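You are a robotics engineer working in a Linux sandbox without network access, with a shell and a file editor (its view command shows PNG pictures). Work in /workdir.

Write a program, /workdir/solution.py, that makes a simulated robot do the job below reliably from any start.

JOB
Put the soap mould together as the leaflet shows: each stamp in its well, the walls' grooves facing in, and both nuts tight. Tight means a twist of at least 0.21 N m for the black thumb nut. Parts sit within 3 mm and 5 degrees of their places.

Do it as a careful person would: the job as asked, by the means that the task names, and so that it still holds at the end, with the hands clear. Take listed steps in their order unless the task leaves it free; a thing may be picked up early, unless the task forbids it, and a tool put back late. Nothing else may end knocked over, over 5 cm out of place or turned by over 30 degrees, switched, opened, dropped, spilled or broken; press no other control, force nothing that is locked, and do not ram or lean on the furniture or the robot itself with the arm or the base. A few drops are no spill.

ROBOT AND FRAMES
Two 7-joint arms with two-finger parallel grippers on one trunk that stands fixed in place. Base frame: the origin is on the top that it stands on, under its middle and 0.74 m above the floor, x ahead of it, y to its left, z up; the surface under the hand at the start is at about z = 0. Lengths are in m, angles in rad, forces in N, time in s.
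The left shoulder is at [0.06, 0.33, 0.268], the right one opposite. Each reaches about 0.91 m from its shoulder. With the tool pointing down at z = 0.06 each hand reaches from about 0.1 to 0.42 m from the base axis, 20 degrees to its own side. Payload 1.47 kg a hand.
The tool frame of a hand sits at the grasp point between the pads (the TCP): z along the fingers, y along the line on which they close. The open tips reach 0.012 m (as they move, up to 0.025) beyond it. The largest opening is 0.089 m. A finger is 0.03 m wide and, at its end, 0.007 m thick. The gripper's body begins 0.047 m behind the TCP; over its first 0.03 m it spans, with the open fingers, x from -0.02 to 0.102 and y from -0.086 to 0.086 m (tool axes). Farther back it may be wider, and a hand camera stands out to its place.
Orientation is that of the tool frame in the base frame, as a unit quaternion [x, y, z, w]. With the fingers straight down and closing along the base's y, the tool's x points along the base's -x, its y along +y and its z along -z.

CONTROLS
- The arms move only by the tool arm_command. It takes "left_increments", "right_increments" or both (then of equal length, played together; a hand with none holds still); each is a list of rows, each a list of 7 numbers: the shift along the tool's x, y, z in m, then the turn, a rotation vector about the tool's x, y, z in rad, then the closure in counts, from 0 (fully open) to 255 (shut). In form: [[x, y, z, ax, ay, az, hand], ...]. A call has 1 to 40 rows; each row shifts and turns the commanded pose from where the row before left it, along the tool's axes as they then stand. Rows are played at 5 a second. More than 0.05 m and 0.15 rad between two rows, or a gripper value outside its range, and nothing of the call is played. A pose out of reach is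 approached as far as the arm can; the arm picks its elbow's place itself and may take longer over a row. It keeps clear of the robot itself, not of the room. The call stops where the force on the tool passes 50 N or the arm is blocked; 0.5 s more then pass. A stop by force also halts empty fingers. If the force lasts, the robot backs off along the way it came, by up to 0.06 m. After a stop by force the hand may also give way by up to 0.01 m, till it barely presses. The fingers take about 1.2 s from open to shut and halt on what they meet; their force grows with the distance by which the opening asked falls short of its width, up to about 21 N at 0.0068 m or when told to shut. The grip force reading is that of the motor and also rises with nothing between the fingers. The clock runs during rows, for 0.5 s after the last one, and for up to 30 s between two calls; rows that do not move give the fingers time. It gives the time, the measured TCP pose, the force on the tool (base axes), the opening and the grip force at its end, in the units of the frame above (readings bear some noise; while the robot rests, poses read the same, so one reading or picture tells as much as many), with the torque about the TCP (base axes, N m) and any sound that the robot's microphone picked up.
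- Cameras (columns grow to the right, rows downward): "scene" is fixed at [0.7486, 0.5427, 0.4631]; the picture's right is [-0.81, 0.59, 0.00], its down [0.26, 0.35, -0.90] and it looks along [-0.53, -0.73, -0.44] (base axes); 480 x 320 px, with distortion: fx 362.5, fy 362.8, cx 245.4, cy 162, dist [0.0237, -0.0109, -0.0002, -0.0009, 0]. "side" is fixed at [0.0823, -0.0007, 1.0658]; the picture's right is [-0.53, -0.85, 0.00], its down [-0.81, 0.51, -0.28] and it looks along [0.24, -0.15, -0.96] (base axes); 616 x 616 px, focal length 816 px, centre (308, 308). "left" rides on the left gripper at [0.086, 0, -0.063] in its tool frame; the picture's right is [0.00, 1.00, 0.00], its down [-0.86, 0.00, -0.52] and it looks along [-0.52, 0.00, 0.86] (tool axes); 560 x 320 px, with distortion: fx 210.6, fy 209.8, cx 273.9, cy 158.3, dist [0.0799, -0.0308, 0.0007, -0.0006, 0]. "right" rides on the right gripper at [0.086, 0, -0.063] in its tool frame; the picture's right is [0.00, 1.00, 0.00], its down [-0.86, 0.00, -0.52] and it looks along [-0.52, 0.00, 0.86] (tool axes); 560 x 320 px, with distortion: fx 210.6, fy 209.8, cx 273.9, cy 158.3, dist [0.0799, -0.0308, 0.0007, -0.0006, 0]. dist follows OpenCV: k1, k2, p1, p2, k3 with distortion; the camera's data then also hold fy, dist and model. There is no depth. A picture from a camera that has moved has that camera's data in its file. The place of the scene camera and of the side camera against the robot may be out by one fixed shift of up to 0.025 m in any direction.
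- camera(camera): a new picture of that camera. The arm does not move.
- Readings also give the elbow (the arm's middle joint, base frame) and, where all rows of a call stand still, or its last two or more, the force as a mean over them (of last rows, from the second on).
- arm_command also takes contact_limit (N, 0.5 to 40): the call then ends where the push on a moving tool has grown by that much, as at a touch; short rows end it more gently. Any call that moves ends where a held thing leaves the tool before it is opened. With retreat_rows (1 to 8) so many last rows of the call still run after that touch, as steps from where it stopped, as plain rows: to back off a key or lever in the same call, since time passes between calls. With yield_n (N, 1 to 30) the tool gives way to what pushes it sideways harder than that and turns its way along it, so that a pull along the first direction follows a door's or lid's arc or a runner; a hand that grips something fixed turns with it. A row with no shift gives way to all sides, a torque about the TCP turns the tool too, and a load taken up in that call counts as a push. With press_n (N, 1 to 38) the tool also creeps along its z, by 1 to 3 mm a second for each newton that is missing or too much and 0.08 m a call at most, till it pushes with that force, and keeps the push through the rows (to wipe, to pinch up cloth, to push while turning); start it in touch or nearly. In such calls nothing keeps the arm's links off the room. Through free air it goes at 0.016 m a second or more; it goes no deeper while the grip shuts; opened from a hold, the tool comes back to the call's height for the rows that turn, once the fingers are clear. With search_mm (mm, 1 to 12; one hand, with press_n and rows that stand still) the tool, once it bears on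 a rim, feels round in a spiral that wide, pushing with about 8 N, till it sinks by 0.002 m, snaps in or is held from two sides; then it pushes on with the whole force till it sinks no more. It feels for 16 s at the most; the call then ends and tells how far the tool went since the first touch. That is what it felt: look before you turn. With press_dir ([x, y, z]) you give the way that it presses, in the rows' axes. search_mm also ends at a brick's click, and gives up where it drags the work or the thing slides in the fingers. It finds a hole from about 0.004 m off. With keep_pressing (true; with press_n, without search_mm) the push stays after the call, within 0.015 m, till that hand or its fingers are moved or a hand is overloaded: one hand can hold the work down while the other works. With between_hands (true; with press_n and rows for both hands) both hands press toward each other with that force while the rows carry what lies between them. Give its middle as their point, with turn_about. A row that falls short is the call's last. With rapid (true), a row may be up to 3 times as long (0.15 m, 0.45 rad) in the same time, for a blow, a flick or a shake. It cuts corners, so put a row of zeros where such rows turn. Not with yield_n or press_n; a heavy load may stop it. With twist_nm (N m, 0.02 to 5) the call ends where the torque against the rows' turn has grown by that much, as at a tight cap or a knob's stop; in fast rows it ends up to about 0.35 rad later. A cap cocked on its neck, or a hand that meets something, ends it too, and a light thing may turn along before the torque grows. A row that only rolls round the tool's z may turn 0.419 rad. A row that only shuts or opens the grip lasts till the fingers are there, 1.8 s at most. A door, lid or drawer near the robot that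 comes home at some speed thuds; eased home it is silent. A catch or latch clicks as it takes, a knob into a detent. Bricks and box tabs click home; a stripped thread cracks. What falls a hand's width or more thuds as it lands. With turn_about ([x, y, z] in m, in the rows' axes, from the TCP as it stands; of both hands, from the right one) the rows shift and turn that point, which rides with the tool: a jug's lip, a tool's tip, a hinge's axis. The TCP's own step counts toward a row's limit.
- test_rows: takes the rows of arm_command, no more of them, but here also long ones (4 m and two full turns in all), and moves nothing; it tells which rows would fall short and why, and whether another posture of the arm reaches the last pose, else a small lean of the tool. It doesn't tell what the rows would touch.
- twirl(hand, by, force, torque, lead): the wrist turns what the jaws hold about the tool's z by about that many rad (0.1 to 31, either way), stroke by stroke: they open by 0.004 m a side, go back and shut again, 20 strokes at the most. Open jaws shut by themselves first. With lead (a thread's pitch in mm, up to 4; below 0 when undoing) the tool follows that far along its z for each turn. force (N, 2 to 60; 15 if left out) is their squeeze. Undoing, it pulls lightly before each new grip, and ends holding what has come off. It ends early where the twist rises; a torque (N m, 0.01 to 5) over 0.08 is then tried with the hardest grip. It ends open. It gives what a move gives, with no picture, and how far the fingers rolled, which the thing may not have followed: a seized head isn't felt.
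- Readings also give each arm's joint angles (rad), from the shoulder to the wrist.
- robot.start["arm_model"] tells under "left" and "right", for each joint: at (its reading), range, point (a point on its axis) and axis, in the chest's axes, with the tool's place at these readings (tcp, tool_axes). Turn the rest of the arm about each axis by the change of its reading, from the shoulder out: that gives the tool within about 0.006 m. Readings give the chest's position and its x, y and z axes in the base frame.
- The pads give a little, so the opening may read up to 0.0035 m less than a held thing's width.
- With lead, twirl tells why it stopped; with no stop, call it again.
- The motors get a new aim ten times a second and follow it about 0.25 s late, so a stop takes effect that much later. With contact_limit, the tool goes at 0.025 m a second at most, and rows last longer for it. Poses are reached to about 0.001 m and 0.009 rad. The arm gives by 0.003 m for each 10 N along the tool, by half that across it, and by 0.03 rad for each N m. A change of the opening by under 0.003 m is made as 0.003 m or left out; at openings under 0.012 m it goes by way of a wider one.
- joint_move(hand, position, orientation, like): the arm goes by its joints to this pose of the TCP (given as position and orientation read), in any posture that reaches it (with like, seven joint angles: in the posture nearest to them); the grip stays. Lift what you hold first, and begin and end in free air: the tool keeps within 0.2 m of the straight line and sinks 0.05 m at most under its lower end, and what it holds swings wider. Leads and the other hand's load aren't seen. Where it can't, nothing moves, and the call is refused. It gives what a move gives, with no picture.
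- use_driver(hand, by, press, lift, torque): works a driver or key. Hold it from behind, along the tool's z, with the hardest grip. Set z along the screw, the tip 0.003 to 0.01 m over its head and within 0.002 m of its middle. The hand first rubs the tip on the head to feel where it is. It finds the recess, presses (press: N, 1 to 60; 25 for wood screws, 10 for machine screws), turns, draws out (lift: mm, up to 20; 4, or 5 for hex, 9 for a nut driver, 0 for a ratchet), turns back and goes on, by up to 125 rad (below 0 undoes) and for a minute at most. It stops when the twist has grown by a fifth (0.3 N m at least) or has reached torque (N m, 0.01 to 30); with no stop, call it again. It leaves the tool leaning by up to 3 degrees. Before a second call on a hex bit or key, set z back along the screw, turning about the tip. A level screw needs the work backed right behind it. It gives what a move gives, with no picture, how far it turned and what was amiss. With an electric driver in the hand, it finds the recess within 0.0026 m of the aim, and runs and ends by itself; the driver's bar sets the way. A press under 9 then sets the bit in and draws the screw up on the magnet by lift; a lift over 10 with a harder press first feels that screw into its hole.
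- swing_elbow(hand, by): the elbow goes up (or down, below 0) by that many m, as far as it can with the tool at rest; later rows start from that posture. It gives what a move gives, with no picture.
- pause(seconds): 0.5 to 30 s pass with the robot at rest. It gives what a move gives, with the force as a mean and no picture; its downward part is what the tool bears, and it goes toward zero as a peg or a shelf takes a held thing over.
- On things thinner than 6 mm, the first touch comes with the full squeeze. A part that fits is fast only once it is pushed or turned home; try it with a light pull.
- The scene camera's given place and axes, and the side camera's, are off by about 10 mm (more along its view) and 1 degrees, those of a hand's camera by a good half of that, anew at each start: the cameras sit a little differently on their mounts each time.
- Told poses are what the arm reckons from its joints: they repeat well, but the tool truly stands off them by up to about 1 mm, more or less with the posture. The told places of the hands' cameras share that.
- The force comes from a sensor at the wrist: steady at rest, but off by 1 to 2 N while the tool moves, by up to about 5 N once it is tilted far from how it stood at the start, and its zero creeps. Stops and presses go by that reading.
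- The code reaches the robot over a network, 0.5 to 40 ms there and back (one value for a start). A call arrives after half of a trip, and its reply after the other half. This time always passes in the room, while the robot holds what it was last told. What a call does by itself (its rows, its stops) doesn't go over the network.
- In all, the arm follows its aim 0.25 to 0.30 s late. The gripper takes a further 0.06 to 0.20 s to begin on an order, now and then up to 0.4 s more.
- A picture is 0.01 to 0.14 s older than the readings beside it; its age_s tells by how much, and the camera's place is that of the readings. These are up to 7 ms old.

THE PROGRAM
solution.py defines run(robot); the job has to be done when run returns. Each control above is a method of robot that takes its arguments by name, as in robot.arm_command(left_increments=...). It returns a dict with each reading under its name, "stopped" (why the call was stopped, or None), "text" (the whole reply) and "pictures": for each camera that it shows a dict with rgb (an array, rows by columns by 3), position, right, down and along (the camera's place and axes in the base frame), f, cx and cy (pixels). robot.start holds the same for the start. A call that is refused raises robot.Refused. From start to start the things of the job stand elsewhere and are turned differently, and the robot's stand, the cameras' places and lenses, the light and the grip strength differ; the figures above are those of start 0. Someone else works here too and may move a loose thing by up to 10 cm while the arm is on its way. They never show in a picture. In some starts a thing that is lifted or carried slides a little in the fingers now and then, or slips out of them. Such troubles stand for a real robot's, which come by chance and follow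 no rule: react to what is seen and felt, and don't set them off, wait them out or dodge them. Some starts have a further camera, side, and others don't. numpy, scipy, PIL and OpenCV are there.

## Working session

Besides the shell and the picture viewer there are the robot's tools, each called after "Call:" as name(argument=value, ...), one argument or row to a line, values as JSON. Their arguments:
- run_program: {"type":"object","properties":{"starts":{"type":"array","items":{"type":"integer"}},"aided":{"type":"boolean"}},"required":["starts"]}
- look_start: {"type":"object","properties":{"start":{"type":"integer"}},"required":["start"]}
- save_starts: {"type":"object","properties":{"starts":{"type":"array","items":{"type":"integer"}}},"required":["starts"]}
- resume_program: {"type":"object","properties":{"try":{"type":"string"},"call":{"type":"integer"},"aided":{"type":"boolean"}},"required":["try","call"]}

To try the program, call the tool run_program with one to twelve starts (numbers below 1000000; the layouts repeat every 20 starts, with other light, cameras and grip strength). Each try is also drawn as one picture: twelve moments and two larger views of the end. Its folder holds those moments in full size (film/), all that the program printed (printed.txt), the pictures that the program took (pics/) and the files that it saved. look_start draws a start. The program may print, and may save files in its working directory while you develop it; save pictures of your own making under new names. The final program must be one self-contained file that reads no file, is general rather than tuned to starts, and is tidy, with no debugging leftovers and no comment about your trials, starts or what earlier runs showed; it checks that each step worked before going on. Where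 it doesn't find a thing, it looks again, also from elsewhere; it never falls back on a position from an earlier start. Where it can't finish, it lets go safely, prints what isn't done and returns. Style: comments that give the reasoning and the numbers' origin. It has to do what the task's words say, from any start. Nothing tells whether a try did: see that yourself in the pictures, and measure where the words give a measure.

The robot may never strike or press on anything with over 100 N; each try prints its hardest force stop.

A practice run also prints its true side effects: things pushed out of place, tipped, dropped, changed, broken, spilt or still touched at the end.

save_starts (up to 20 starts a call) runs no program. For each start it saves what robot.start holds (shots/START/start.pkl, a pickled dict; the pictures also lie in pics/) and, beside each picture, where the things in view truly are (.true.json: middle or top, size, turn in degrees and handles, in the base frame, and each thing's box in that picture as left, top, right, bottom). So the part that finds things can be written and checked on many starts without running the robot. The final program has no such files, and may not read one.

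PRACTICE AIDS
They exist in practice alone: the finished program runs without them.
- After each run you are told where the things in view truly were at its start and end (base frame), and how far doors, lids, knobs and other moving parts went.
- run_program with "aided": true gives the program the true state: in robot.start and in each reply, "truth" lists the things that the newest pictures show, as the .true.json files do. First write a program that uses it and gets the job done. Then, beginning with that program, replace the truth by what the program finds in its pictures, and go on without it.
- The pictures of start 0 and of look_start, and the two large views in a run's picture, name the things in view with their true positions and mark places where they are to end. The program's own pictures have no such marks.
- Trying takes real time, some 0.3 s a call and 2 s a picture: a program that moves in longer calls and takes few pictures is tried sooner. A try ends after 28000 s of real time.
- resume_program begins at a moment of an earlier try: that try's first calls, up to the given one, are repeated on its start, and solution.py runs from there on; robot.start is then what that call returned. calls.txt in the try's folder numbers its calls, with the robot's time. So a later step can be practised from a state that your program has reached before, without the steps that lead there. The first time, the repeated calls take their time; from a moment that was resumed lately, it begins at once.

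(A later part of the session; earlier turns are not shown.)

```bash
cd /workdir && cat final.py | sed -n 640,1080p
```

```text
def squared(pose):
    """The nearest pose that has one of its axes upright."""
    up = pose[2, :3]
    axis = np.sign(up) * (np.arange(3) == abs(up).argmax())
    return pose @ turn(unit(np.cross(axis, up)), np.arccos(min(axis @ up, 1)))


def around(point, kinds):
    """The area in which a part that was at a point may be now; things get moved by up to 0.1 m."""
    reach = 0.14 + max(kind.length for kind in kinds) / 2
    return np.clip(np.add.outer(point[:2], [-reach, reach]), *TABLE.T[:, :, None])


def find_base(views, others=()):
    """The best fit of the base in any one view, since a camera not yet calibrated misjudges distances."""
    points, tangents, weights = BASE.outline(np.eye(4))
    starts = []
    for view in views:
        plan = Plan([view], shift(z=BASE_TOP), TABLE, 4 * MM)
        score, yaws = plan.match((points, tangents, np.ones_like(weights)), np.arange(0, 180, 3) * DEG)
        starts += [(score, view, pose) for score, pose in plan.peaks(score, yaws, 0.1, 2)]
    fits = [fit([view], BASE, pose, [8 * MM] * 3 + [1 * DEG] * 3, (5, 4, 3, 2, 1.5), others)
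            for _, view, pose in sorted(starts, key=lambda start: -start[0])[:10]]
    return max(fits, key=lambda found: found.support * min(found.count, 200), default=None)


def calibrate(hand, views, base):
    """Fits a hand's camera mount to the base, from the middle view outwards; gives the base's fit."""
    middle = len(views) // 2
    for some in (views[middle:middle + 1], views[middle - 1:middle + 2], views, views):
        found = fit(some, BASE, levelled(base, BASE_TOP), LEVEL, (12, 9, 6, 4, 3, 2) if len(some) < len(views)
                    else (6, 4, 3, 2, 1.5, 1.5), mount_of=hand)
        base = found.pose
    return found


def find_leaflet(views):
    """The leaflet's pose, or None. It leans back by 30 degrees somewhere ahead of the base."""
    starts = []
    for foot in np.arange(0.38, 0.62, 0.008):
        plan = Plan(views, shift(foot) @ LEAFLET_SLOPE, [(-0.02, 0.32), (-0.55, 0.45)], 4 * MM)
        starts += plan.peaks(*plan.match(LEAFLET.outline(np.eye(4)), np.arange(-8, 9, 2) * DEG), 0.15, 1)
    fits = [fit(views, LEAFLET, pose, [10 * MM] * 3 + [2 * DEG] * 3)
            for _, pose in sorted(starts, key=lambda start: -start[0])[:3]]
    best = max(fits, key=lambda found: found.support, default=None)
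    return best.pose if best and best.support > 0.3 else None


def find_fixture(views, shape, height):
    """The boxes of something that stands on the table with its outline at a height, if it is to be seen."""
    plan = Plan(views, shift(z=height), TABLE, 3 * MM)
    starts = plan.peaks(*plan.match(shape.outline(np.eye(4)), np.arange(0, 180, 2) * DEG), 0.15, 3)
    fits = [fit(nearest_views(views, pose[:3, 3]), shape, pose @ turn(EZ, half), LEVEL)
            for _, pose in starts for half in (0, np.pi)]
    best = max(fits, key=lambda found: found.support, default=None)
    return moved(shape.boxes, best.pose) if best and best.support > PLAUSIBLE else []


class Thing:
    """A part where it was seen; 'quality' tells how well its edges and its colour were there."""

    def __init__(self, kind, pose, quality=1.0, count=0.0):
        self.kind, self.pose, self.quality, self.count = kind, pose, quality, count
        self.failures = 0

    @property
    def place(self):
        return self.pose[:3, 3]

    @property
    def tilt(self):
        return np.arccos(min(abs(self.pose[2, 2]), 1))

    @property
    def underside(self):
        return self.place[2] - self.kind.below_middle(self.pose)

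    def boxes(self):
        return moved(self.kind.shape.boxes, self.pose)


def nearest_views(views, point, most=6):
    """The closest views that show a point, all of one hand, as the arms disagree by a little."""
    views = sorted((view for view in views if view.shows(view.project(point[None]), 10)[0]
                    and (point - view.pose[:3, 3]) @ view.pose[:3, 2] > 0),
                   key=lambda view: np.linalg.norm(view.pose[:3, 3] - point))
    by_hand = [[view for view in views if view.hand is hand][:most] for hand in {view.hand for view in views}]
    return max(by_hand, default=[],
               key=lambda some: sum(np.linalg.norm(view.pose[:3, 3] - point) ** -2 for view in some))


def colour_share(views, kind, pose, others=()):
    # The points lie under the top of a part that stands, and in the middle of one that lies on its side.
    points = apply(pose, kind.core * [1, 1, pose[2, 2] ** 2])
    points = points[points[:, 2] >= np.median(points[:, 2]) - 2 * MM]
    hits = []
    for view in views:
        pixels = view.project(points)
        keep = view.shows(pixels)
        for box in others:
            keep &= ~box.hides(points, view.pose[:3, 3])
        hits += list(kind.coloured(view.sample(pixels[None]))[0, keep])
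    return np.mean(hits) if hits else 0.0


def relief(views, stamp):
    """How deep the fine dark lines on a stamp's upper face are in the best view, as a share of its brightness."""
    x, y = np.meshgrid(*[np.arange(-14, 14.1, 0.5) * MM] * 2)
    pose = disc_pose(stamp, EZ)
    grid, inner = np.float32(apply(pose, np.stack([x, y, 0 * x + 6.5 * MM], -1))), np.hypot(x, y) < 10 * MM
    depths = []
    for view in views:
        image, seen = view.from_above(grid)
        if seen.all() and unit(view.pose[:3, 3] - stamp.place) @ pose[:3, 2] > 0.5:
            # Petals are outlined by lines under 6 mm wide; the edges of shadows leave no trace in this.
            lines = cv2.morphologyEx(cv2.GaussianBlur(np.log(image.mean(-1) + 5), (0, 0), 1.8), cv2.MORPH_BLACKHAT,
                                     cv2.getStructuringElement(cv2.MORPH_ELLIPSE, (13, 13)))
            depths.append(np.percentile(lines[inner], 96))
    return max(depths, default=np.inf)


def close_to(place, kind, boxes):
    """The boxes that might hide some of a part at a place."""
    return [box for box in boxes
            if np.linalg.norm(box.pose[:3, 3] - place) < np.linalg.norm(box.half) + kind.length / 2 + 0.08]


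def examine(views, kind, start, spread, others=(), reaches=(5, 3.5, 2.5, 2, 1.5), motions=()):
    """Fits a part near a start pose, either way round."""
    others = close_to(start[:3, 3], kind, others)
    fits = [fit(views, kind.shape, start @ twin, spread, reaches, others, motions=motions) for twin in kind.twins]
    # Grooves and slots that are there count for a way round, missing ones against it. But a part
    # is upside down only if it has fallen.
    best = max(fits, key=lambda found: found.support + 0.04 * found.pose[2, 2] if kind.round else
               (found.support - PLAUSIBLE) * found.count / (fits[0].count + 1) + 0.0125 * found.pose[2, 2])
    colour = min(1, colour_share(views, kind, best.pose, others) / 0.6)
    return Thing(kind, best.pose, best.support * colour, best.count)


def least_quality(kind):
    """What a close look has to show for a part to be believed. Wooden edges are all over the table."""
    return SURE if kind in (LONG_WALL, SHORT_WALL) else PLAUSIBLE


def rests(kind):
    """The ways a part may lie, the likelier first: its attitudes and the heights of its top.

    It lies on the table or on the felt of the tray or rack, 8 mm higher; the bar also on its
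    supports. Discs that are tilted or on edge are tried from wherever their colour shows.
    """
    floors = np.array([16, 8, 0] if kind is BAR else [8, 0]) * MM
    attitudes = [np.eye(4)] + ([turn(EX, np.pi / 2)] if kind.height > kind.width else [])
    return [(attitude, floors + 2 * kind.below_middle(attitude)) for attitude in attitudes]


def mean_at(volume, offsets):
    """For each cell, the mean of the cells at these offsets from it."""
    total = np.zeros_like(volume)
    for offset in offsets:
        here, there = (tuple(slice(max(way * cells, 0), count + min(way * cells, 0))
                             for cells, count in zip(offset, volume.shape)) for way in (-1, 1))
        total[here] += volume[there]
    return total / len(offsets)


class Search:
    """Looks for parts in an area of the table, in the given views. A thorough search allows for
    parts that have fallen, and may lie at any slant on the mould or on each other."""

    def __init__(self, views, area=TABLE, thorough=False):
        self.views, self.area, self.thorough, self.plans = views, area, thorough, {}

    def plan(self, height):
        level = round(height / (2 * MM))
        if level not in self.plans:
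            self.plans[level] = Plan(self.views, shift(z=level * 2 * MM), self.area, 1.5 * MM)
        return self.plans[level]

    def colours(self, kind, plan, radius):
        return cv2.GaussianBlur(plan.mean(kind.coloured), (0, 0), radius / plan.pitch)

    def outlines(self, kind, attitude, tops):
        down = shift(z=-kind.below_middle(attitude)) @ attitude
        yaws = [0] if kind.round else np.arange(0, np.pi, 6 * MM / kind.length)
        starts = []
        for top in tops:
            plan = self.plan(top)
            score, yaw = plan.match(kind.shape.outline(down), yaws)
            colour = np.minimum(1, 2 * self.colours(kind, plan, 6 * MM if kind.round else 1.5 * MM))
            starts += [(score, shift(z=top - pose[2, 3]) @ pose @ down)
                       for score, pose in plan.peaks(score * colour, yaw, 0.2, 8)]
        return [pose for _, pose in sorted(starts, key=lambda start: -start[0])]

    def blobs(self, kind):
        """Places where a disc's colour stands out, the clearest first. Felt has the nut's colour but is less dark."""
        peaks = []
        for height in (0.016, 0.044, 0.06, 0.086) if self.thorough else (0.016,):
            plan = self.plan(height)
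            score = self.colours(kind, plan, 6 * MM)
            if kind is NUT:
                bright = plan.mean(lambda image: np.log(image.max(-1) + 10))
                inner, outer = (cv2.GaussianBlur(bright, (0, 0), radius / plan.pitch) for radius in (6 * MM, 18 * MM))
                score = score * (outer - inner) * (plan.count > 1)
            else:
                score = score - self.colours(kind, plan, 18 * MM)
            peaks += plan.peaks(score, 0 * score, 0.08, 8)
        return [pose for _, pose in sorted(peaks, key=lambda peak: -peak[0])]

    def tumbled(self, kind, place, others):
        """The best fit of a disc at any tilt. Its shadow may have drawn the place aside by some 10 mm."""
        views, spread = nearest_views(self.views, place), [6 * MM] * 3 + [15 * DEG] * 3
        others = close_to(place, kind, others)

        def best(places, tilts):
            starts = [shift(*place) @ turn(EZ, yaw * DEG) @ turn(EX, tilt * DEG) @ twin for twin in kind.twins
                      for place in places for tilt, turns in tilts for yaw in 45 * np.arange(turns)]
            fits = sorted((fit(views[:4], kind.shape, start, spread, (5, 3.5, 2.5), others) for start in starts),
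                          key=lambda found: -found.support)
            return max((examine(views, kind, found.pose, spread, others, (3, 2, 1.5)) for found in fits[:3]),
                       key=lambda thing: thing.quality)

        thing = best([place], ((0, 1), (25, 8), (55, 8), (90, 4)))
        if self.thorough and DOUBTFUL < thing.quality < SURE:
            ring = [place + apply(turn(EZ, yaw * DEG), 9 * MM * EX) for yaw in range(0, 360, 60)]
            thing = max(thing, best(ring, ((0, 1), (90, 4))), key=lambda thing: thing.quality)
        return thing

    def strewn(self, kind, others):
        """Poses at any slant in which a long part would explain edges in the views: three long ones,
        which unlike the table's grain do not go on beyond it, and one across each end."""
        cell = np.array([4, 3, 3]) * MM
        plans = [Plan(self.views, shift(z=z), self.area, cell[1], 0.3) for z in np.arange(0, 0.115, cell[0])]
        stack = np.array([plan.edges * np.minimum(1, 2 * cv2.dilate(plan.mean(kind.coloured), None))
                          for plan in plans], np.complex64)
        places = np.array([plan.grid for plan in plans])
        for box in others:
            stack[box.grown(2 * MM).holds(places)] = 0

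        def cells(points):
            return np.int32((points[..., [2, 0, 1]] / cell).round())

        def along(edges, way):
            return -(edges * np.complex64(np.exp(-2j * np.arctan2(way[1], way[0])))).real

        inner = np.linspace(-0.42, 0.42, 13) * kind.length
        beyond = np.outer([-1, 1], kind.length / 2 + np.array([0.01, 0.02, 0.03])).ravel()
        section = np.array([(0, a, b) for a in (-0.5, 0.5) for b in (-0.5, 0.5)]) * kind.size
        starts = []
        for yaw, slope in itertools.product(np.arange(0, np.pi, 9 * MM / kind.length), np.arange(-36, 37, 4) * DEG):
            heading = turn(EZ, yaw) @ turn(EY, slope)
            axis = heading[:3, 0]
            lengthwise = along(stack, axis)
            lines = mean_at(lengthwise, cells(np.outer(inner, axis)))
            if lines.max() < 0.25:      # most directions have no long edge at all
                continue
            lines -= 0.7 * np.maximum(0, mean_at(lengthwise, cells(np.outer(beyond, axis))))
            for roll in np.arange(0, 180, 15) * DEG:
                attitude = heading @ turn(EX, roll)
                *sides, top = sorted(apply(attitude, section), key=lambda corner: corner[2])[1:]
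                score = mean_at(lines, cells(np.array(sides + [top])))
                likely = np.argwhere(score >= 0.75 * score.max())
                across = max(sides - top, key=lambda way: np.hypot(*way[:2]))
                ends = np.array([top + t * across + end * kind.length * axis
                                 for t in (0.25, 0.5, 0.75) for end in (-0.5, 0.5)])
                ends = (likely[:, None] + cells(ends)).clip(0, np.array(stack.shape) - 1)
                weight = np.hypot(*across[:2]) / 0.065
                score = (score[tuple(likely.T)] + weight * along(stack[tuple(ends.T)], across).mean(0)) / (1 + weight)
                starts.append((score.max(), shift(*places[tuple(likely[score.argmax()])]) @ attitude))
        kept = []
        for _, pose in sorted(starts, key=lambda start: -start[0]):
            if len(kept) < 30 and all(distance(pose, other, 0.04) > 0.014 for other in kept):
                kept.append(pose)
        return kept

    def slanted(self, kind, starts, others):
        """The best fits of a long part from rough poses. Its parallel edges let a fit catch on the
        wrong ones, so the better fits are nudged in every way until they get no better."""
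        spread = [8 * MM, 4 * MM, 4 * MM, 10 * DEG, 3 * DEG, 3 * DEG]
        nudges = [step(size * way) for way in np.diag([7 * MM, 4 * MM, 4 * MM, 15 * DEG, 3 * DEG, 3 * DEG])
                  for size in (-2, -1, 1, 2)]

        def tried(starts):
            things = [examine(nearest_views(self.views, start[:3, 3], 4), kind, start, spread, others,
                              (5, 3.5, 2.5, 1.5)) for start in starts]
            return sorted(things, key=lambda thing: -thing.quality)

        for thing in tried(starts)[:5]:
            for _ in range(4):
                better = tried(thing.pose @ nudge for nudge in nudges)[0]
                if better.quality < thing.quality + 0.02:
                    break
                thing = better
            yield thing

    def find(self, kind, count, others):
        """Up to 'count' parts of a kind that lie clear of the boxes in 'others', the best first."""
        found = []

        def free(thing):
            if not self.thorough:
                return clearance(thing.boxes(), others) > -3 * MM and -6 * MM < thing.underside < 0.03
            # The boxes have no grooves, slots or corners for a fallen part to get into, so some overlap is allowed.
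            inside = np.any([box.holds(apply(thing.pose, kind.core)) for box in others], 0)
            return inside.mean() < 0.3 and -6 * MM < thing.underside < 0.1

        def best(least):
            kept = []
            for thing in sorted(found, key=lambda thing: -thing.quality):
                if thing.quality > least and all(clearance(thing.boxes(), other.boxes()) > -3 * MM for other in kept):
                    kept.append(thing)
            return kept[:count]

        for attitude, tops in rests(kind):
            if len(best(SURE)) < count:
                tilt = 15 * DEG if kind.round else 4 * DEG
                starts = [start for start in self.outlines(kind, attitude, tops) if free(Thing(kind, start))]
                found += filter(free, (examine(nearest_views(self.views, start[:3, 3]), kind, start,
                                               [4 * MM] * 3 + [tilt] * 3, others) for start in starts[:2 * count + 4]))
        if kind.round and (self.thorough or len(best(SURE)) < count):
            sure = [box for thing in best(SURE) for box in thing.boxes()]
            places = [pose[:3, 3] for pose in self.blobs(kind) if clearance([Box(pose, [MM] * 3)], others + sure) > 0]
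            most = count + (8 if self.thorough else 2)
            found += filter(free, (self.tumbled(kind, place, others) for place in places[:most]))
        elif self.thorough:
            found += filter(free, self.slanted(kind, self.strewn(kind, others), others))
        return best(DOUBTFUL)


def disc_pose(disc, towards=None):
    """A disc's pose with its x level, and turned over if its z points away from 'towards'."""
    normal = disc.pose[:3, 2] * (1 if towards is None or disc.pose[:3, 2] @ towards >= 0 else -1)
    yaw = np.arctan2(normal[0], -normal[1]) if abs(normal[2]) < np.cos(0.5 * DEG) else 0
    return shift(*disc.place) @ turn(EZ, yaw) @ turn(EX, np.arccos(np.clip(normal[2], -1, 1)))


# --------------------------------------------------------------------------------------
# Moving a hand
# --------------------------------------------------------------------------------------

CAMERA_IN_TOOL = np.array([[0.0, -0.8563, -0.5164, 0.086],
                           [1.0, 0.0, 0.0, 0.0],
                           [0.0, -0.5164, 0.8563, -0.063],
                           [0.0, 0.0, 0.0, 1.0]])
COUNTS = [255, 225, 200, 150, 100, 50, 0]                       # closure against opening, as read
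OPENINGS = [0.0, 0.0101, 0.0187, 0.0367, 0.0538, 0.0722, 0.0889]
WIDE = OPENINGS[-1]
SAFE = 0.125            # above the studs with the nuts on them, the tallest things but the leaflet
ELBOW_OUT = 0.40        # the forearm stands 0.11 out from the elbow, and furniture may be near


class Mishap(Exception):
    """A step did not work out; the part is looked for anew and the step is tried again."""


class Impasse(Exception):
    """The job cannot go on."""


class Blocked(Mishap):
    """A hand did not get to a pose."""


class Slip(Mishap):
    def __init__(self, kind, pose):
        super().__init__(f"the {kind.name} slipped out of the fingers")
        self.kind, self.pose = kind, pose


class Load:
    """A part in the fingers, with its pose in the tool's frame."""

    def __init__(self, kind, grip, pose):
        self.kind, self.grip, self.pose = kind, grip, pose

    def follow(self, view):
        """Corrects the pose if a picture shows that the part has slid; tells whether it has."""
        before, self.pose = self.pose, self.seen_in(view)
        return self.pose is not before

    def seen_in(self, view):
        """The pose that a picture shows; unless that clearly differs, the one that is known.

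        One view tells little about depth. But between the pads a part can only sink and swing, and
        it is taken to have done the least that explains the picture. A disc's swing does no harm.
        """
        to_part, start = inv(self.pose), view.tool @ self.pose
        down, axis = to_part[:3, :3] @ unit(view.tool[2, :3] * [-1, 0, -1]), to_part[:3, 1]
        pads = apply(to_part, [0, 0, tip_reach(self.grip.width) - 8 * MM])
        # Besides, a plate may be gripped a little off its place, and a disc's rounded edges make it look farther off.
        slack = -2.5 * unit(apply(inv(start), view.pose[:3, 3])) if self.kind.round else 0.8 * np.cross(down, axis)
        motions = np.array([np.r_[slack * MM, 0, 0, 0], np.r_[down * MM, 0, 0, 0],
                            np.r_[np.cross(pads, axis), axis] * DEG])

        def slid(slack, sink, swing):
            return shift(*pads) @ turn(axis, swing * DEG) @ shift(*-pads) @ step(np.dot([slack, sink], motions[:2]))

        def best(guesses, spreads):
            fits = [fit([view], self.kind.shape, start @ slid(*guess), [0.2 * MM] * 3 + [0.1 * DEG] * 3, (4, 3, 2, 1.5),
                        motions=motions * np.array(spreads)[:, None]) for guess in itertools.product(*guesses)]
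            found = max(fits, key=lambda found: found.support * min(found.count, 0.8 * fits[0].count))
            return found.support, *np.linalg.lstsq(motions.T, six_of(inv(start) @ found.pose), rcond=None)[0][1:]

        still = best([(0, 1, -1), [0], [0]], [1, 0, 0])
        sunk = best([(0, 1, -1), (2, 4, 6, 8) + (-2, -4) * (self.kind is NUT), [0]], [1, 1.5, 0])
        swung = still if self.kind.round else best([[0], (1, -2, 4, 7), (3, -3, 6, -6, 9, -9, 12, -12)], [1, 1.5, 2])
        if swung[0] > max(still[0], sunk[0]) + 0.12 and abs(swung[2]) > 2.5:
            return self.pose @ slid(0, *swung[1:])
        # For a nut a small difference matters, and the touch on its stud will tell what to make of it.
        if self.kind is NUT:
            differs = sunk[0] > max(still[0] - 0.03, PLAUSIBLE)
        else:
            differs = sunk[0] > still[0] + 0.1 and sunk[1] > 2
        return self.pose @ slid(0, sunk[1], 0) if differs else self.pose


def raised(pose, height):
    return shift(z=height) @ pose


def way_out(tool):
    """The steepest way out from between the pads."""
    return unit(EZ - tool[2, 1] * tool[:3, 1])


def line(begin, end, pace=0.03, spin=0.12):
    """The poses of the rows that lead straight from one pose to another."""
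    way, roll = end[:3, 3] - begin[:3, 3], six_of(inv(begin) @ end)[3:]
    count = int(np.ceil(max(np.linalg.norm(way) / pace, np.linalg.norm(roll) / spin, 1) - 1e-6))
    return [shift(*(t * way)) @ begin @ turn(roll, t) for t in np.arange(1, count + 1) / count]


def looking(at, yaw, lean, distance):
    """The tool pose that has a point in the middle of its picture. A lean raises the camera's side."""
    pose = pointing_down([0, 0, 0], yaw) @ turn(EY, lean)
    camera = pose @ CAMERA_IN_TOOL
    return shift(*(np.asarray(at) - distance * camera[:3, 2] - camera[:3, 3])) @ pose


class Arm:
    """The joints of one arm. Left to itself, the arm swings its elbow out as the tool turns and
    does not mind the room, so long ways are gone by the joints, in postures chosen here."""
```

```bash
cd /workdir && cat final.py | sed -n 1080,1480p
```

```text
    does not mind the room, so long ways are gone by the joints, in postures chosen here."""

    def __init__(self, start, name):
        model = start["arm_model"][name]
        self.at, self.range, self.axes = (np.array(model[key], float) for key in ("at", "range", "axis"))
        self.points = np.array(model["point"]) + start["chest position"]
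        self.tool = shift(*np.add(model["tcp"], start["chest position"]))
        self.tool[:3, :3] = Rotation.from_matrix(np.transpose(model["tool_axes"])).as_matrix()
        self.shoulder = self.points[0]
        self.side = np.sign(self.shoulder[1])
        # Elbow and wrist keep off their stops and off the straight line, so that rows can go on from there.
        self.range += [0.12, -0.12]
        self.range[3], self.range[5, 0] = (0.25, 3.12), 0.12

    def bearing(self, point):
        return np.arctan2(*(point[:2] - self.shoulder[:2])[::-1])

    def radius(self, point):
        return np.linalg.norm(point[:2] - self.shoulder[:2])

    def outside(self, point, radius):
        """The point, moved away from the shoulder's axis if it is nearer than that."""
        return point + (point - self.shoulder) * [1, 1, 0] * max(0, radius / self.radius(point) - 1)

    def links(self, joints):
        """The joints' points and axes and the tool's pose at these angles."""
        motion, points, axes = np.eye(4), [], []
        for point, axis, angle in zip(self.points, self.axes, joints - self.at):
            points.append(motion[:3, :3] @ point + motion[:3, 3])
            axes.append(motion[:3, :3] @ axis)
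            joint = turn(axis, angle)
            joint[:3, 3] = point - joint[:3, :3] @ point
            motion = motion @ joint
        return np.array(points), np.array(axes), motion @ self.tool

    def solve(self, pose, joints):
        """Newton steps to a pose with the third joint held; gives the angles or None."""
        joints, free = np.array(joints, float), [0, 1, 3, 4, 5, 6]
        for _ in range(25):
            points, axes, tool = self.links(joints)
            error = np.r_[pose[:3, 3] - tool[:3, 3], cv2.Rodrigues(pose[:3, :3] @ tool[:3, :3].T)[0].ravel()]
            if abs(error).max() < 1e-3:
                joints = wrap(joints)
                return joints if ((self.range[:, 0] < joints) & (joints < self.range[:, 1])).all() else None
            rates = np.c_[np.cross(axes, tool[:3, 3] - points), axes][free]
            change = np.linalg.solve(rates @ rates.T + 1e-4 * np.eye(6), rates @ error)
            joints[free] += change / max(1, abs(change).max() / 0.6)
        return None

    def elbow_out(self, joints):
        return self.side * self.links(joints)[0][3, 1]

    def wrist_turn(self, pose):
        """About the last joint's angle: the way out from the shoulder against the camera's side."""
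        sideways = pose[:3, 0] + np.cross(EZ, pose[:3, 1])
        return wrap(self.bearing(pose[:3, 3]) - np.arctan2(sideways[1], sideways[0]))

    def posture(self, pose, like=None):
        """The angles for a pose, with the elbow as in 'like' or as upright as may be; else None."""
        wrist = pose[:3, 3] - 0.2 * pose[:3, 2]
        # The robot refuses to take a hand this near to the other arm's shoulder.
        if min(self.radius(point * [1, -1, 1]) for point in (wrist, pose[:3, 3])) < 0.225:
            return None
        bearing = self.bearing(wrist)
        guesses = [[bearing, -0.2, swivel, 2.0, 0, 1.3, self.wrist_turn(pose)]
                   for swivel in (0, 0.35, -0.35, 0.7, -0.7, 1.05, -1.05)]
        for guess in guesses if like is None else [like] + guesses:
            joints = self.solve(pose, guess)
            # Inwards the camera's pole stands between the arms.
            if joints is not None and 0.16 < self.elbow_out(joints) < ELBOW_OUT:
                return joints
        return None

    def route(self, begin, end, boxes, obstacles, splits=3):
        """Postures that lead from one to another, going straight in the joints, or None."""
        way = [begin + t * (end - begin) for t in np.linspace(0, 1, 13)]
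        tools = [self.links(joints)[2] for joints in way]
        swept = [moved(boxes, tool) for tool in tools]
        # Nowhere on the way may things be much worse than they are at its ends.
        margins = np.array([(lowest(some) - SAFE + 0.01, clearance(some, obstacles) - 0.015,
                             ELBOW_OUT + 0.015 - self.elbow_out(joints)) for some, joints in zip(swept, way)])
        if (margins >= np.minimum(0, np.minimum(margins[0], margins[-1]) - 2 * MM)).all():
            return [end]
        for lift in (0.03, 0.09) if splits else ():
            middle = tools[6].copy()
            middle[:3, 3] = self.outside((tools[0][:3, 3] + tools[-1][:3, 3]) / 2, 0.27) + lift * EZ
            between = self.posture(middle)
            first = between is not None and self.route(begin, between, boxes, obstacles, splits - 1)
            second = first and self.route(between, end, boxes, obstacles, splits - 1)
            if second:
                return first + second
        return None


class Hand(Arm):
    """An arm at work. Rows count from the commanded pose, so that is tracked as 'aim'."""

    def __init__(self, robot, name):
        super().__init__(robot.start, name)
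        self.robot, self.name = robot, name
        self.closure = 0
        self.mount = np.eye(4)      # where the camera truly sits, against where it is told to
        self.load = None
        self.note(robot.start)
        self.aim = self.pose.copy()

    def note(self, reply):
        self.reply = reply
        self.pose = shift(*reply[self.name + "_position"])
        self.pose[:3, :3] = Rotation.from_quat(reply[self.name + "_orientation"]).as_matrix()
        self.joints = np.array(reply[self.name + "_joint angles"])
        self.opening = reply[self.name + "_opening"]
        self.force = np.array(reply.get(self.name + "_mean force", reply[self.name + "_ft_force"]))
        return reply

    def check_load(self):
        if self.load and self.opening < 0.4 * self.load.grip.width:
            load, self.load = self.load, None
            raise Slip(load.kind, self.pose @ load.pose)

    def held(self):
        return moved(self.load.kind.shape.boxes, self.load.pose) if self.load else []

    def boxes(self):
        return gripper_boxes(self.opening) + self.held()

    def over(self, tool):
        """The pose above this one at which the hand and its load are at a safe height."""
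        return raised(tool, max(0, SAFE - lowest(moved(self.boxes(), tool))))

    def rows(self, poses):
        steps = [[*map(float, six_of(inv(a) @ b)), self.closure] for a, b in zip([self.aim] + poses, poses)]
        return {self.name + "_increments": steps}

    def play(self, poses, **options):
        """Runs through the poses; tells whether it got to the end."""
        poses = [pose for begin, end in zip([self.aim] + poses, poses) for pose in line(begin, end)]
        for first in range(0, len(poses), 40):
            part = poses[first:first + 40]
            reply = self.note(self.robot.arm_command(**self.rows(part), **options))
            done = not reply["stopped"] and "hand out of reach" not in reply["text"]
            if "row's line" in (reply["stopped"] or ""):
                passed = [self.aim] + [pose for begin, end in zip([self.aim] + part, part)
                                       for pose in line(begin, end, 0.2 * MM)]
                self.aim = min(passed, key=lambda pose: np.linalg.norm(pose[:3, 3] - self.pose[:3, 3]))
            else:
                self.aim = part[-1] if done else self.pose.copy()
            self.check_load()
            if not done:
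                return False
        return True

    def move(self, target, pace=0.03, settle=0, **options):
        """Goes straight. The arm needs two rows at rest to settle for a picture."""
        return self.play(line(self.aim, target, pace) + [target] * settle, **options)

    def reaches(self, target):
        return "every row is in reach" in self.robot.test_rows(**self.rows(line(self.aim, target)))["text"]

    def rise(self):
        if lowest(moved(self.boxes(), self.aim)) < SAFE - 5 * MM:
            self.move(self.over(self.aim))

    def travel(self, target, obstacles, like=None):
        """Goes to a pose by way of a safe height."""
        self.rise()
        end = self.posture(target, like)
        route = end is not None and self.route(self.joints, end, self.boxes(), obstacles)
        if not route:
            raise Blocked(f"the {self.name} hand has no way to {target[:3, 3].round(2)}")
        for joints in route:
            pose = target if joints is end else self.links(joints)[2]
            try:
                reply = self.note(self.robot.joint_move(
                    hand=self.name, position=pose[:3, 3].tolist(), like=joints.tolist(),
                    orientation=Rotation.from_matrix(pose[:3, :3]).as_quat().tolist()))
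            except self.robot.Refused as refusal:
                raise Blocked(f"the {self.name} hand may not go to {pose[:3, 3].round(2)}: {refusal}")
            self.aim = self.pose.copy() if reply["stopped"] else pose
            self.check_load()
            if reply["stopped"]:
                raise Blocked(f"the {self.name} hand was stopped: {reply['stopped']}")

    def open_to(self, width):
        self.load = None
        self.closure = int(round(np.interp(width, OPENINGS, COUNTS)))
        self.play([self.aim])

    def twirl(self, **options):
        reply = self.note(self.robot.twirl(hand=self.name, **options))
        self.aim, self.closure = self.pose.copy(), int(np.interp(self.opening, OPENINGS, COUNTS))
        return reply

    def look(self):
        return View(self.robot.camera(camera=self.name)["pictures"][self.name], self)


# --------------------------------------------------------------------------------------
# Choosing grips
# --------------------------------------------------------------------------------------

class Grip:
    """A way to hold a part: the tool's pose in the part's frame and the width between the pads."""

    def __init__(self, tips, width, cost, straight):
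        self.tool, self.width, self.cost, self.straight = tips @ shift(z=-tip_reach(width)), width, cost, straight


DOWN = turn(EX, np.pi)


def disc_grips(kind):
    """Grips across a disc from either face, the deepest first, and grips by its faces."""
    # A stamp stands 9.5 mm out of its well, and the tips have to stay above the base.
    upper, lower = ((13, 9, 6), (14, 11)) if kind is NUT else ((8, 6, 4.5), (8, 6, 4.5))
    for face, depths in ((DOWN, upper), (np.eye(4), lower)):
        for lean in np.array([0, 12, -12, 24, -24, 36, -36, 50, -50, 70, -70, 90]) * DEG:
            on_edge = abs(lean) > 60 * DEG
            for rank, depth in enumerate(depths):
                past = (depth * MM - kind.height / 2) * np.cos(lean) + on_edge * (6 - 1.5 * rank) * MM
                # Sideways, the low corner of a leaning finger comes nearer to the middle. A disc on its
                # edge may stand against something, which the fingers have to stay in front of.
                for aside in {0, 8 * np.sign(lean), 12 * on_edge, -12 * on_edge}:
                    yield Grip(face @ turn(EY, lean) @ shift(aside * MM, 0, past), kind.width,
                               rank ** 2 + abs(lean) + abs(aside) / 25, lean == 0)
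    if kind is NUT:     # held by its hub, it leaves the wheel free for the other hand
        yield Grip(shift(z=(HUB_HEIGHT - 0.8) * MM - kind.height / 2), 2 * HUB_RADIUS * MM, 1, True)
    for (rank, depth), aside in itertools.product(enumerate((20, 12, 6)), (0, 10, -10, 17, -17)):
        yield Grip(turn(EX, np.pi / 2) @ shift(aside * MM, 0, kind.width / 2 - depth * MM) @ DOWN, kind.height,
                   1 + rank ** 2 + (aside / 8) ** 2, False)


def long_grips(kind):
    """Grips on each side of a wall, divider or bar. Grips off the middle dodge neighbours."""
    end = kind.length / 2 - 10 * MM
    offsets = [x for x in np.array([0, 14, 27, 40, 55]) * MM if x < end - 5 * MM]
    if kind is not BAR:     # its eyes are wider than the rest
        offsets += [end, end + 12 * MM]
    offsets = {side * x for x in offsets for side in (-1, 1)}
    leans = np.array([0, 10, -10, 20, -20, 30, -30]) * DEG
    for quarter in range(4):
        width, height = (kind.height, kind.width) if quarter % 2 else (kind.width, kind.height)
        # The shallowest grip keeps the fingers' ribs out of a narrow gap.
        depths = sorted({min(depth * MM, height - 1.2 * MM) for depth in (18, 13, 7)}, reverse=True)
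        for (rank, depth), offset, lean, yaw in itertools.product(enumerate(depths), offsets, leans, (0, np.pi)):
            tips = turn(EX, quarter * np.pi / 2) @ shift(offset, 0, height / 2 - depth) @ turn(EZ, yaw)
            cost = 1.5 * rank ** 2 + (offset / 0.03) ** 2 + abs(lean) + 15 * (abs(offset) > end)
            yield Grip(tips @ DOWN @ turn(EY, lean), width, cost, lean == 0)


@cache
def grips_of(kind):
    """Every grip that is worth a try. Leaning about the closing line takes the wrist away from the
    shoulder for parts close to it."""
    return list(disc_grips(kind) if kind.round else long_grips(kind))


class Hold:
    """A hand at a part: the tool's pose, the arm's posture, how wide the fingers open there, and a cost."""

    def __init__(self, hand, grip, tool, opening, cost, joints=None):
        self.hand, self.grip, self.tool, self.opening, self.cost, self.joints = hand, grip, tool, opening, cost, joints


def is_barred(barred, hand, tool):
    return any(other is hand and distance(bad, tool) < 8 * MM for other, bad in barred)


class Site:
    """Where a part is to be taken or left: the poses it may have there and what stands around.

    'gaps' are the gaps between pad and part to try for the open fingers, the widest first. If the
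    pose only stands in for the part's true one, its true boxes are given as 'askew'.
    """

    def __init__(self, kind, poses, obstacles, floor, gaps, barred=(), costs=None, steepest=42 * DEG, askew=()):
        self.kind, self.floor, self.gaps, self.barred, self.steepest = kind, floor, gaps, barred, steepest
        self.askew = list(askew)
        self.poses = np.array([pose @ alike for pose in poses for alike in kind.alike])
        self.costs = np.repeat(costs or [0] * len(poses), len(kind.alike))
        place = poses[0][:3, 3]
        self.obstacles = [box for box in obstacles
                          if np.linalg.norm((box.pose[:3, 3] - place)[:2]) < np.linalg.norm(box.half) + 0.3]

    def tools(self, grip):
        """The tool's poses for a grip that come from above, with the cost of their slant."""
        tools = self.poses @ grip.tool
        tilts, slopes = np.arccos(np.clip(-tools[:, 2, 2], -1, 1)), np.arcsin(abs(tools[:, 2, 1]).clip(0, 1))
        # Across a disc, there is always a level line to close along.
        across = self.kind.round and grip.width > self.kind.height
        good = (tilts < self.steepest) & (slopes < (9 * DEG if across else self.steepest))
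        costs = self.costs + (tilts / (20 * DEG)) ** 2 + (slopes / (6 * DEG)) ** 2 * self.kind.round
        return list(zip(tools[good], costs[good]))

    def least(self, grip):
        return min((cost for _, cost in self.tools(grip)), default=np.inf)

    def hold(self, hand, grip, limit=np.inf):
        """The cheapest hold with a grip that is free and in reach, or None."""
        holds = []
        for tool, cost in self.tools(grip):
            if (cost > limit or lowest(moved(finger_boxes(grip.width), tool)) < self.floor
                    or is_barred(self.barred, hand, tool)):
                continue
            cost += (hand.wrist_turn(tool) / 2.4) ** 4
            # Things that are not looked for, as the bin, are up to 0.07 high.
            cost += (max(0, 0.075 - lowest([CAMERA_BOX.moved(tool)])) / 0.02) ** 2
            for gap in self.gaps:
                opening = max(grip.width + 2 * gap, 0.0135)   # narrower openings are reached by way of a wider one
                room = clearance(moved(gripper_boxes(opening), tool), self.obstacles + self.askew)
                # Nothing else may be caught between the fingers as they shut.
                widths = np.arange(grip.width, opening - 6 * MM, 0.012)
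                shutting = (moved(finger_boxes(width), tool) for width in widths)
                if room > min(1.2 * MM, gap / 2) and all(clearance(boxes, self.obstacles) > -MM for boxes in shutting):
                    holds.append(Hold(hand, grip, tool, opening, cost + (5 * MM / min(room, gap + MM, 0.012)) ** 2))
                    if room > gap:
                        break
        for hold in sorted((hold for hold in holds if hold.cost < limit), key=lambda hold: hold.cost):
            hold.joints = hand.posture(hold.tool)
            # The arm also has to get above it, with the part hanging out of its 18 mm deep grip.
            tips = lowest(moved(finger_boxes(grip.width), hold.tool))
            above = raised(hold.tool, SAFE + self.kind.height - tips - 0.018)
            if hold.joints is not None and hand.posture(above, hold.joints) is not None:
                hold.cost += 6 * abs(hold.joints[2]) + (max(0, hold.joints[3] - 2.95) / 0.12) ** 2
                return hold
        return None


def direct_way(hands, grips, source, target):
    """The cheapest pair of holds that takes a part from one site to another in one grip, or None."""
    best, limit = None, np.inf
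    for least, grip in sorted(((grip.cost + source.least(grip) + target.least(grip), grip) for grip in grips),
                              key=lambda pair: pair[0]):
        for hand in hands:
            if least + 1 >= limit:
                return best
            take = source.hold(hand, grip, limit - grip.cost)
            leave = take and target.hold(hand, grip, limit - grip.cost - take.cost)
            if leave and grip.cost + take.cost + leave.cost < limit:
                best, limit = (take, leave), grip.cost + take.cost + leave.cost
    return best


def best_holds(hand, grips, site, most):
    holds = []
    for grip in sorted(grips, key=lambda grip: grip.cost + site.least(grip)):
        if len(holds) < most and np.isfinite(site.least(grip)):
            holds += filter(None, [site.hold(hand, grip)])
    return holds


def meeting(first, second):
    """A pose for a part, midway between the arms, at which each hand can have its tool pose on it."""
    (_, left), (_, right) = sorted((first, second), key=lambda pair: -pair[0].side)
    across = unit(right[:3, 2] - left[:3, 2])
    upright = np.eye(4)
    upright[:3, :3] = Rotation.align_vectors([EY], [across])[0].as_matrix()
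    poses = [shift(0.36, 0, 0.23) @ turn(EY, angle * DEG) @ upright for angle in range(0, 360, 15)]
    # The hands should come from above and have their cameras turned away from the arms.
    for pose in sorted(poses, key=lambda pose: (pose @ (left + right))[2, 2] - 0.2 * (pose @ (left + right))[0, 0])[:8]:
        if all(hand.posture(pose @ tool @ shift(z=back)) is not None
               for hand, tool in (first, second) for back in (0, -0.07)):
            return pose
    return None


def handover_way(hands, grips, source, target):
    """For a part that lies on its side or upside down: a hold to take it, a grip for the other hand
    from the side that is to be up, and the part's pose as it changes hands. None if there is none."""
    kind, options = source.kind, []
    straight = [grip for grip in grips if grip.straight]
    for giver, taker in (hands, hands[::-1]):
        leaves = best_holds(taker, straight, target, 10)
        for take in best_holds(giver, grips if kind.round else straight, source, 60) if leaves else ():
            giving = moved(gripper_boxes(take.opening) + finger_boxes(take.grip.width), take.grip.tool)
            for leave, alike in itertools.product(leaves, kind.alike):
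                tool, width = alike @ leave.grip.tool, leave.grip.width
                room = clearance(giving, moved(gripper_boxes(width + 0.02) + finger_boxes(width), tool))
                if room > 2 * MM:
                    cost = take.cost + 0.1 * take.grip.cost + leave.cost + leave.grip.cost + (0.02 / room) ** 2
                    options.append((cost, take, leave, tool))
    for _, take, leave, tool in sorted(options, key=lambda option: option[0])[:40]:
        pose = meeting((take.hand, take.grip.tool), (leave.hand, tool))
        if pose is not None:
            return take, leave, tool, pose
    return None


# --------------------------------------------------------------------------------------
# Keeping track of the table
# --------------------------------------------------------------------------------------

class Bench:
    """What stands where, and how the hands get about and look at it."""

    def __init__(self, robot):
        self.hands = [Hand(robot, "left"), Hand(robot, "right")]
        self.bases = {}         # the base's pose as each hand has it; the arms disagree by up to 2 mm
        self.loose = []         # things that are yet to be fitted
        self.seated = []        # things in the mould, in the base's frame
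        self.lost = {}          # for a kind, the place where one of its parts went missing
```

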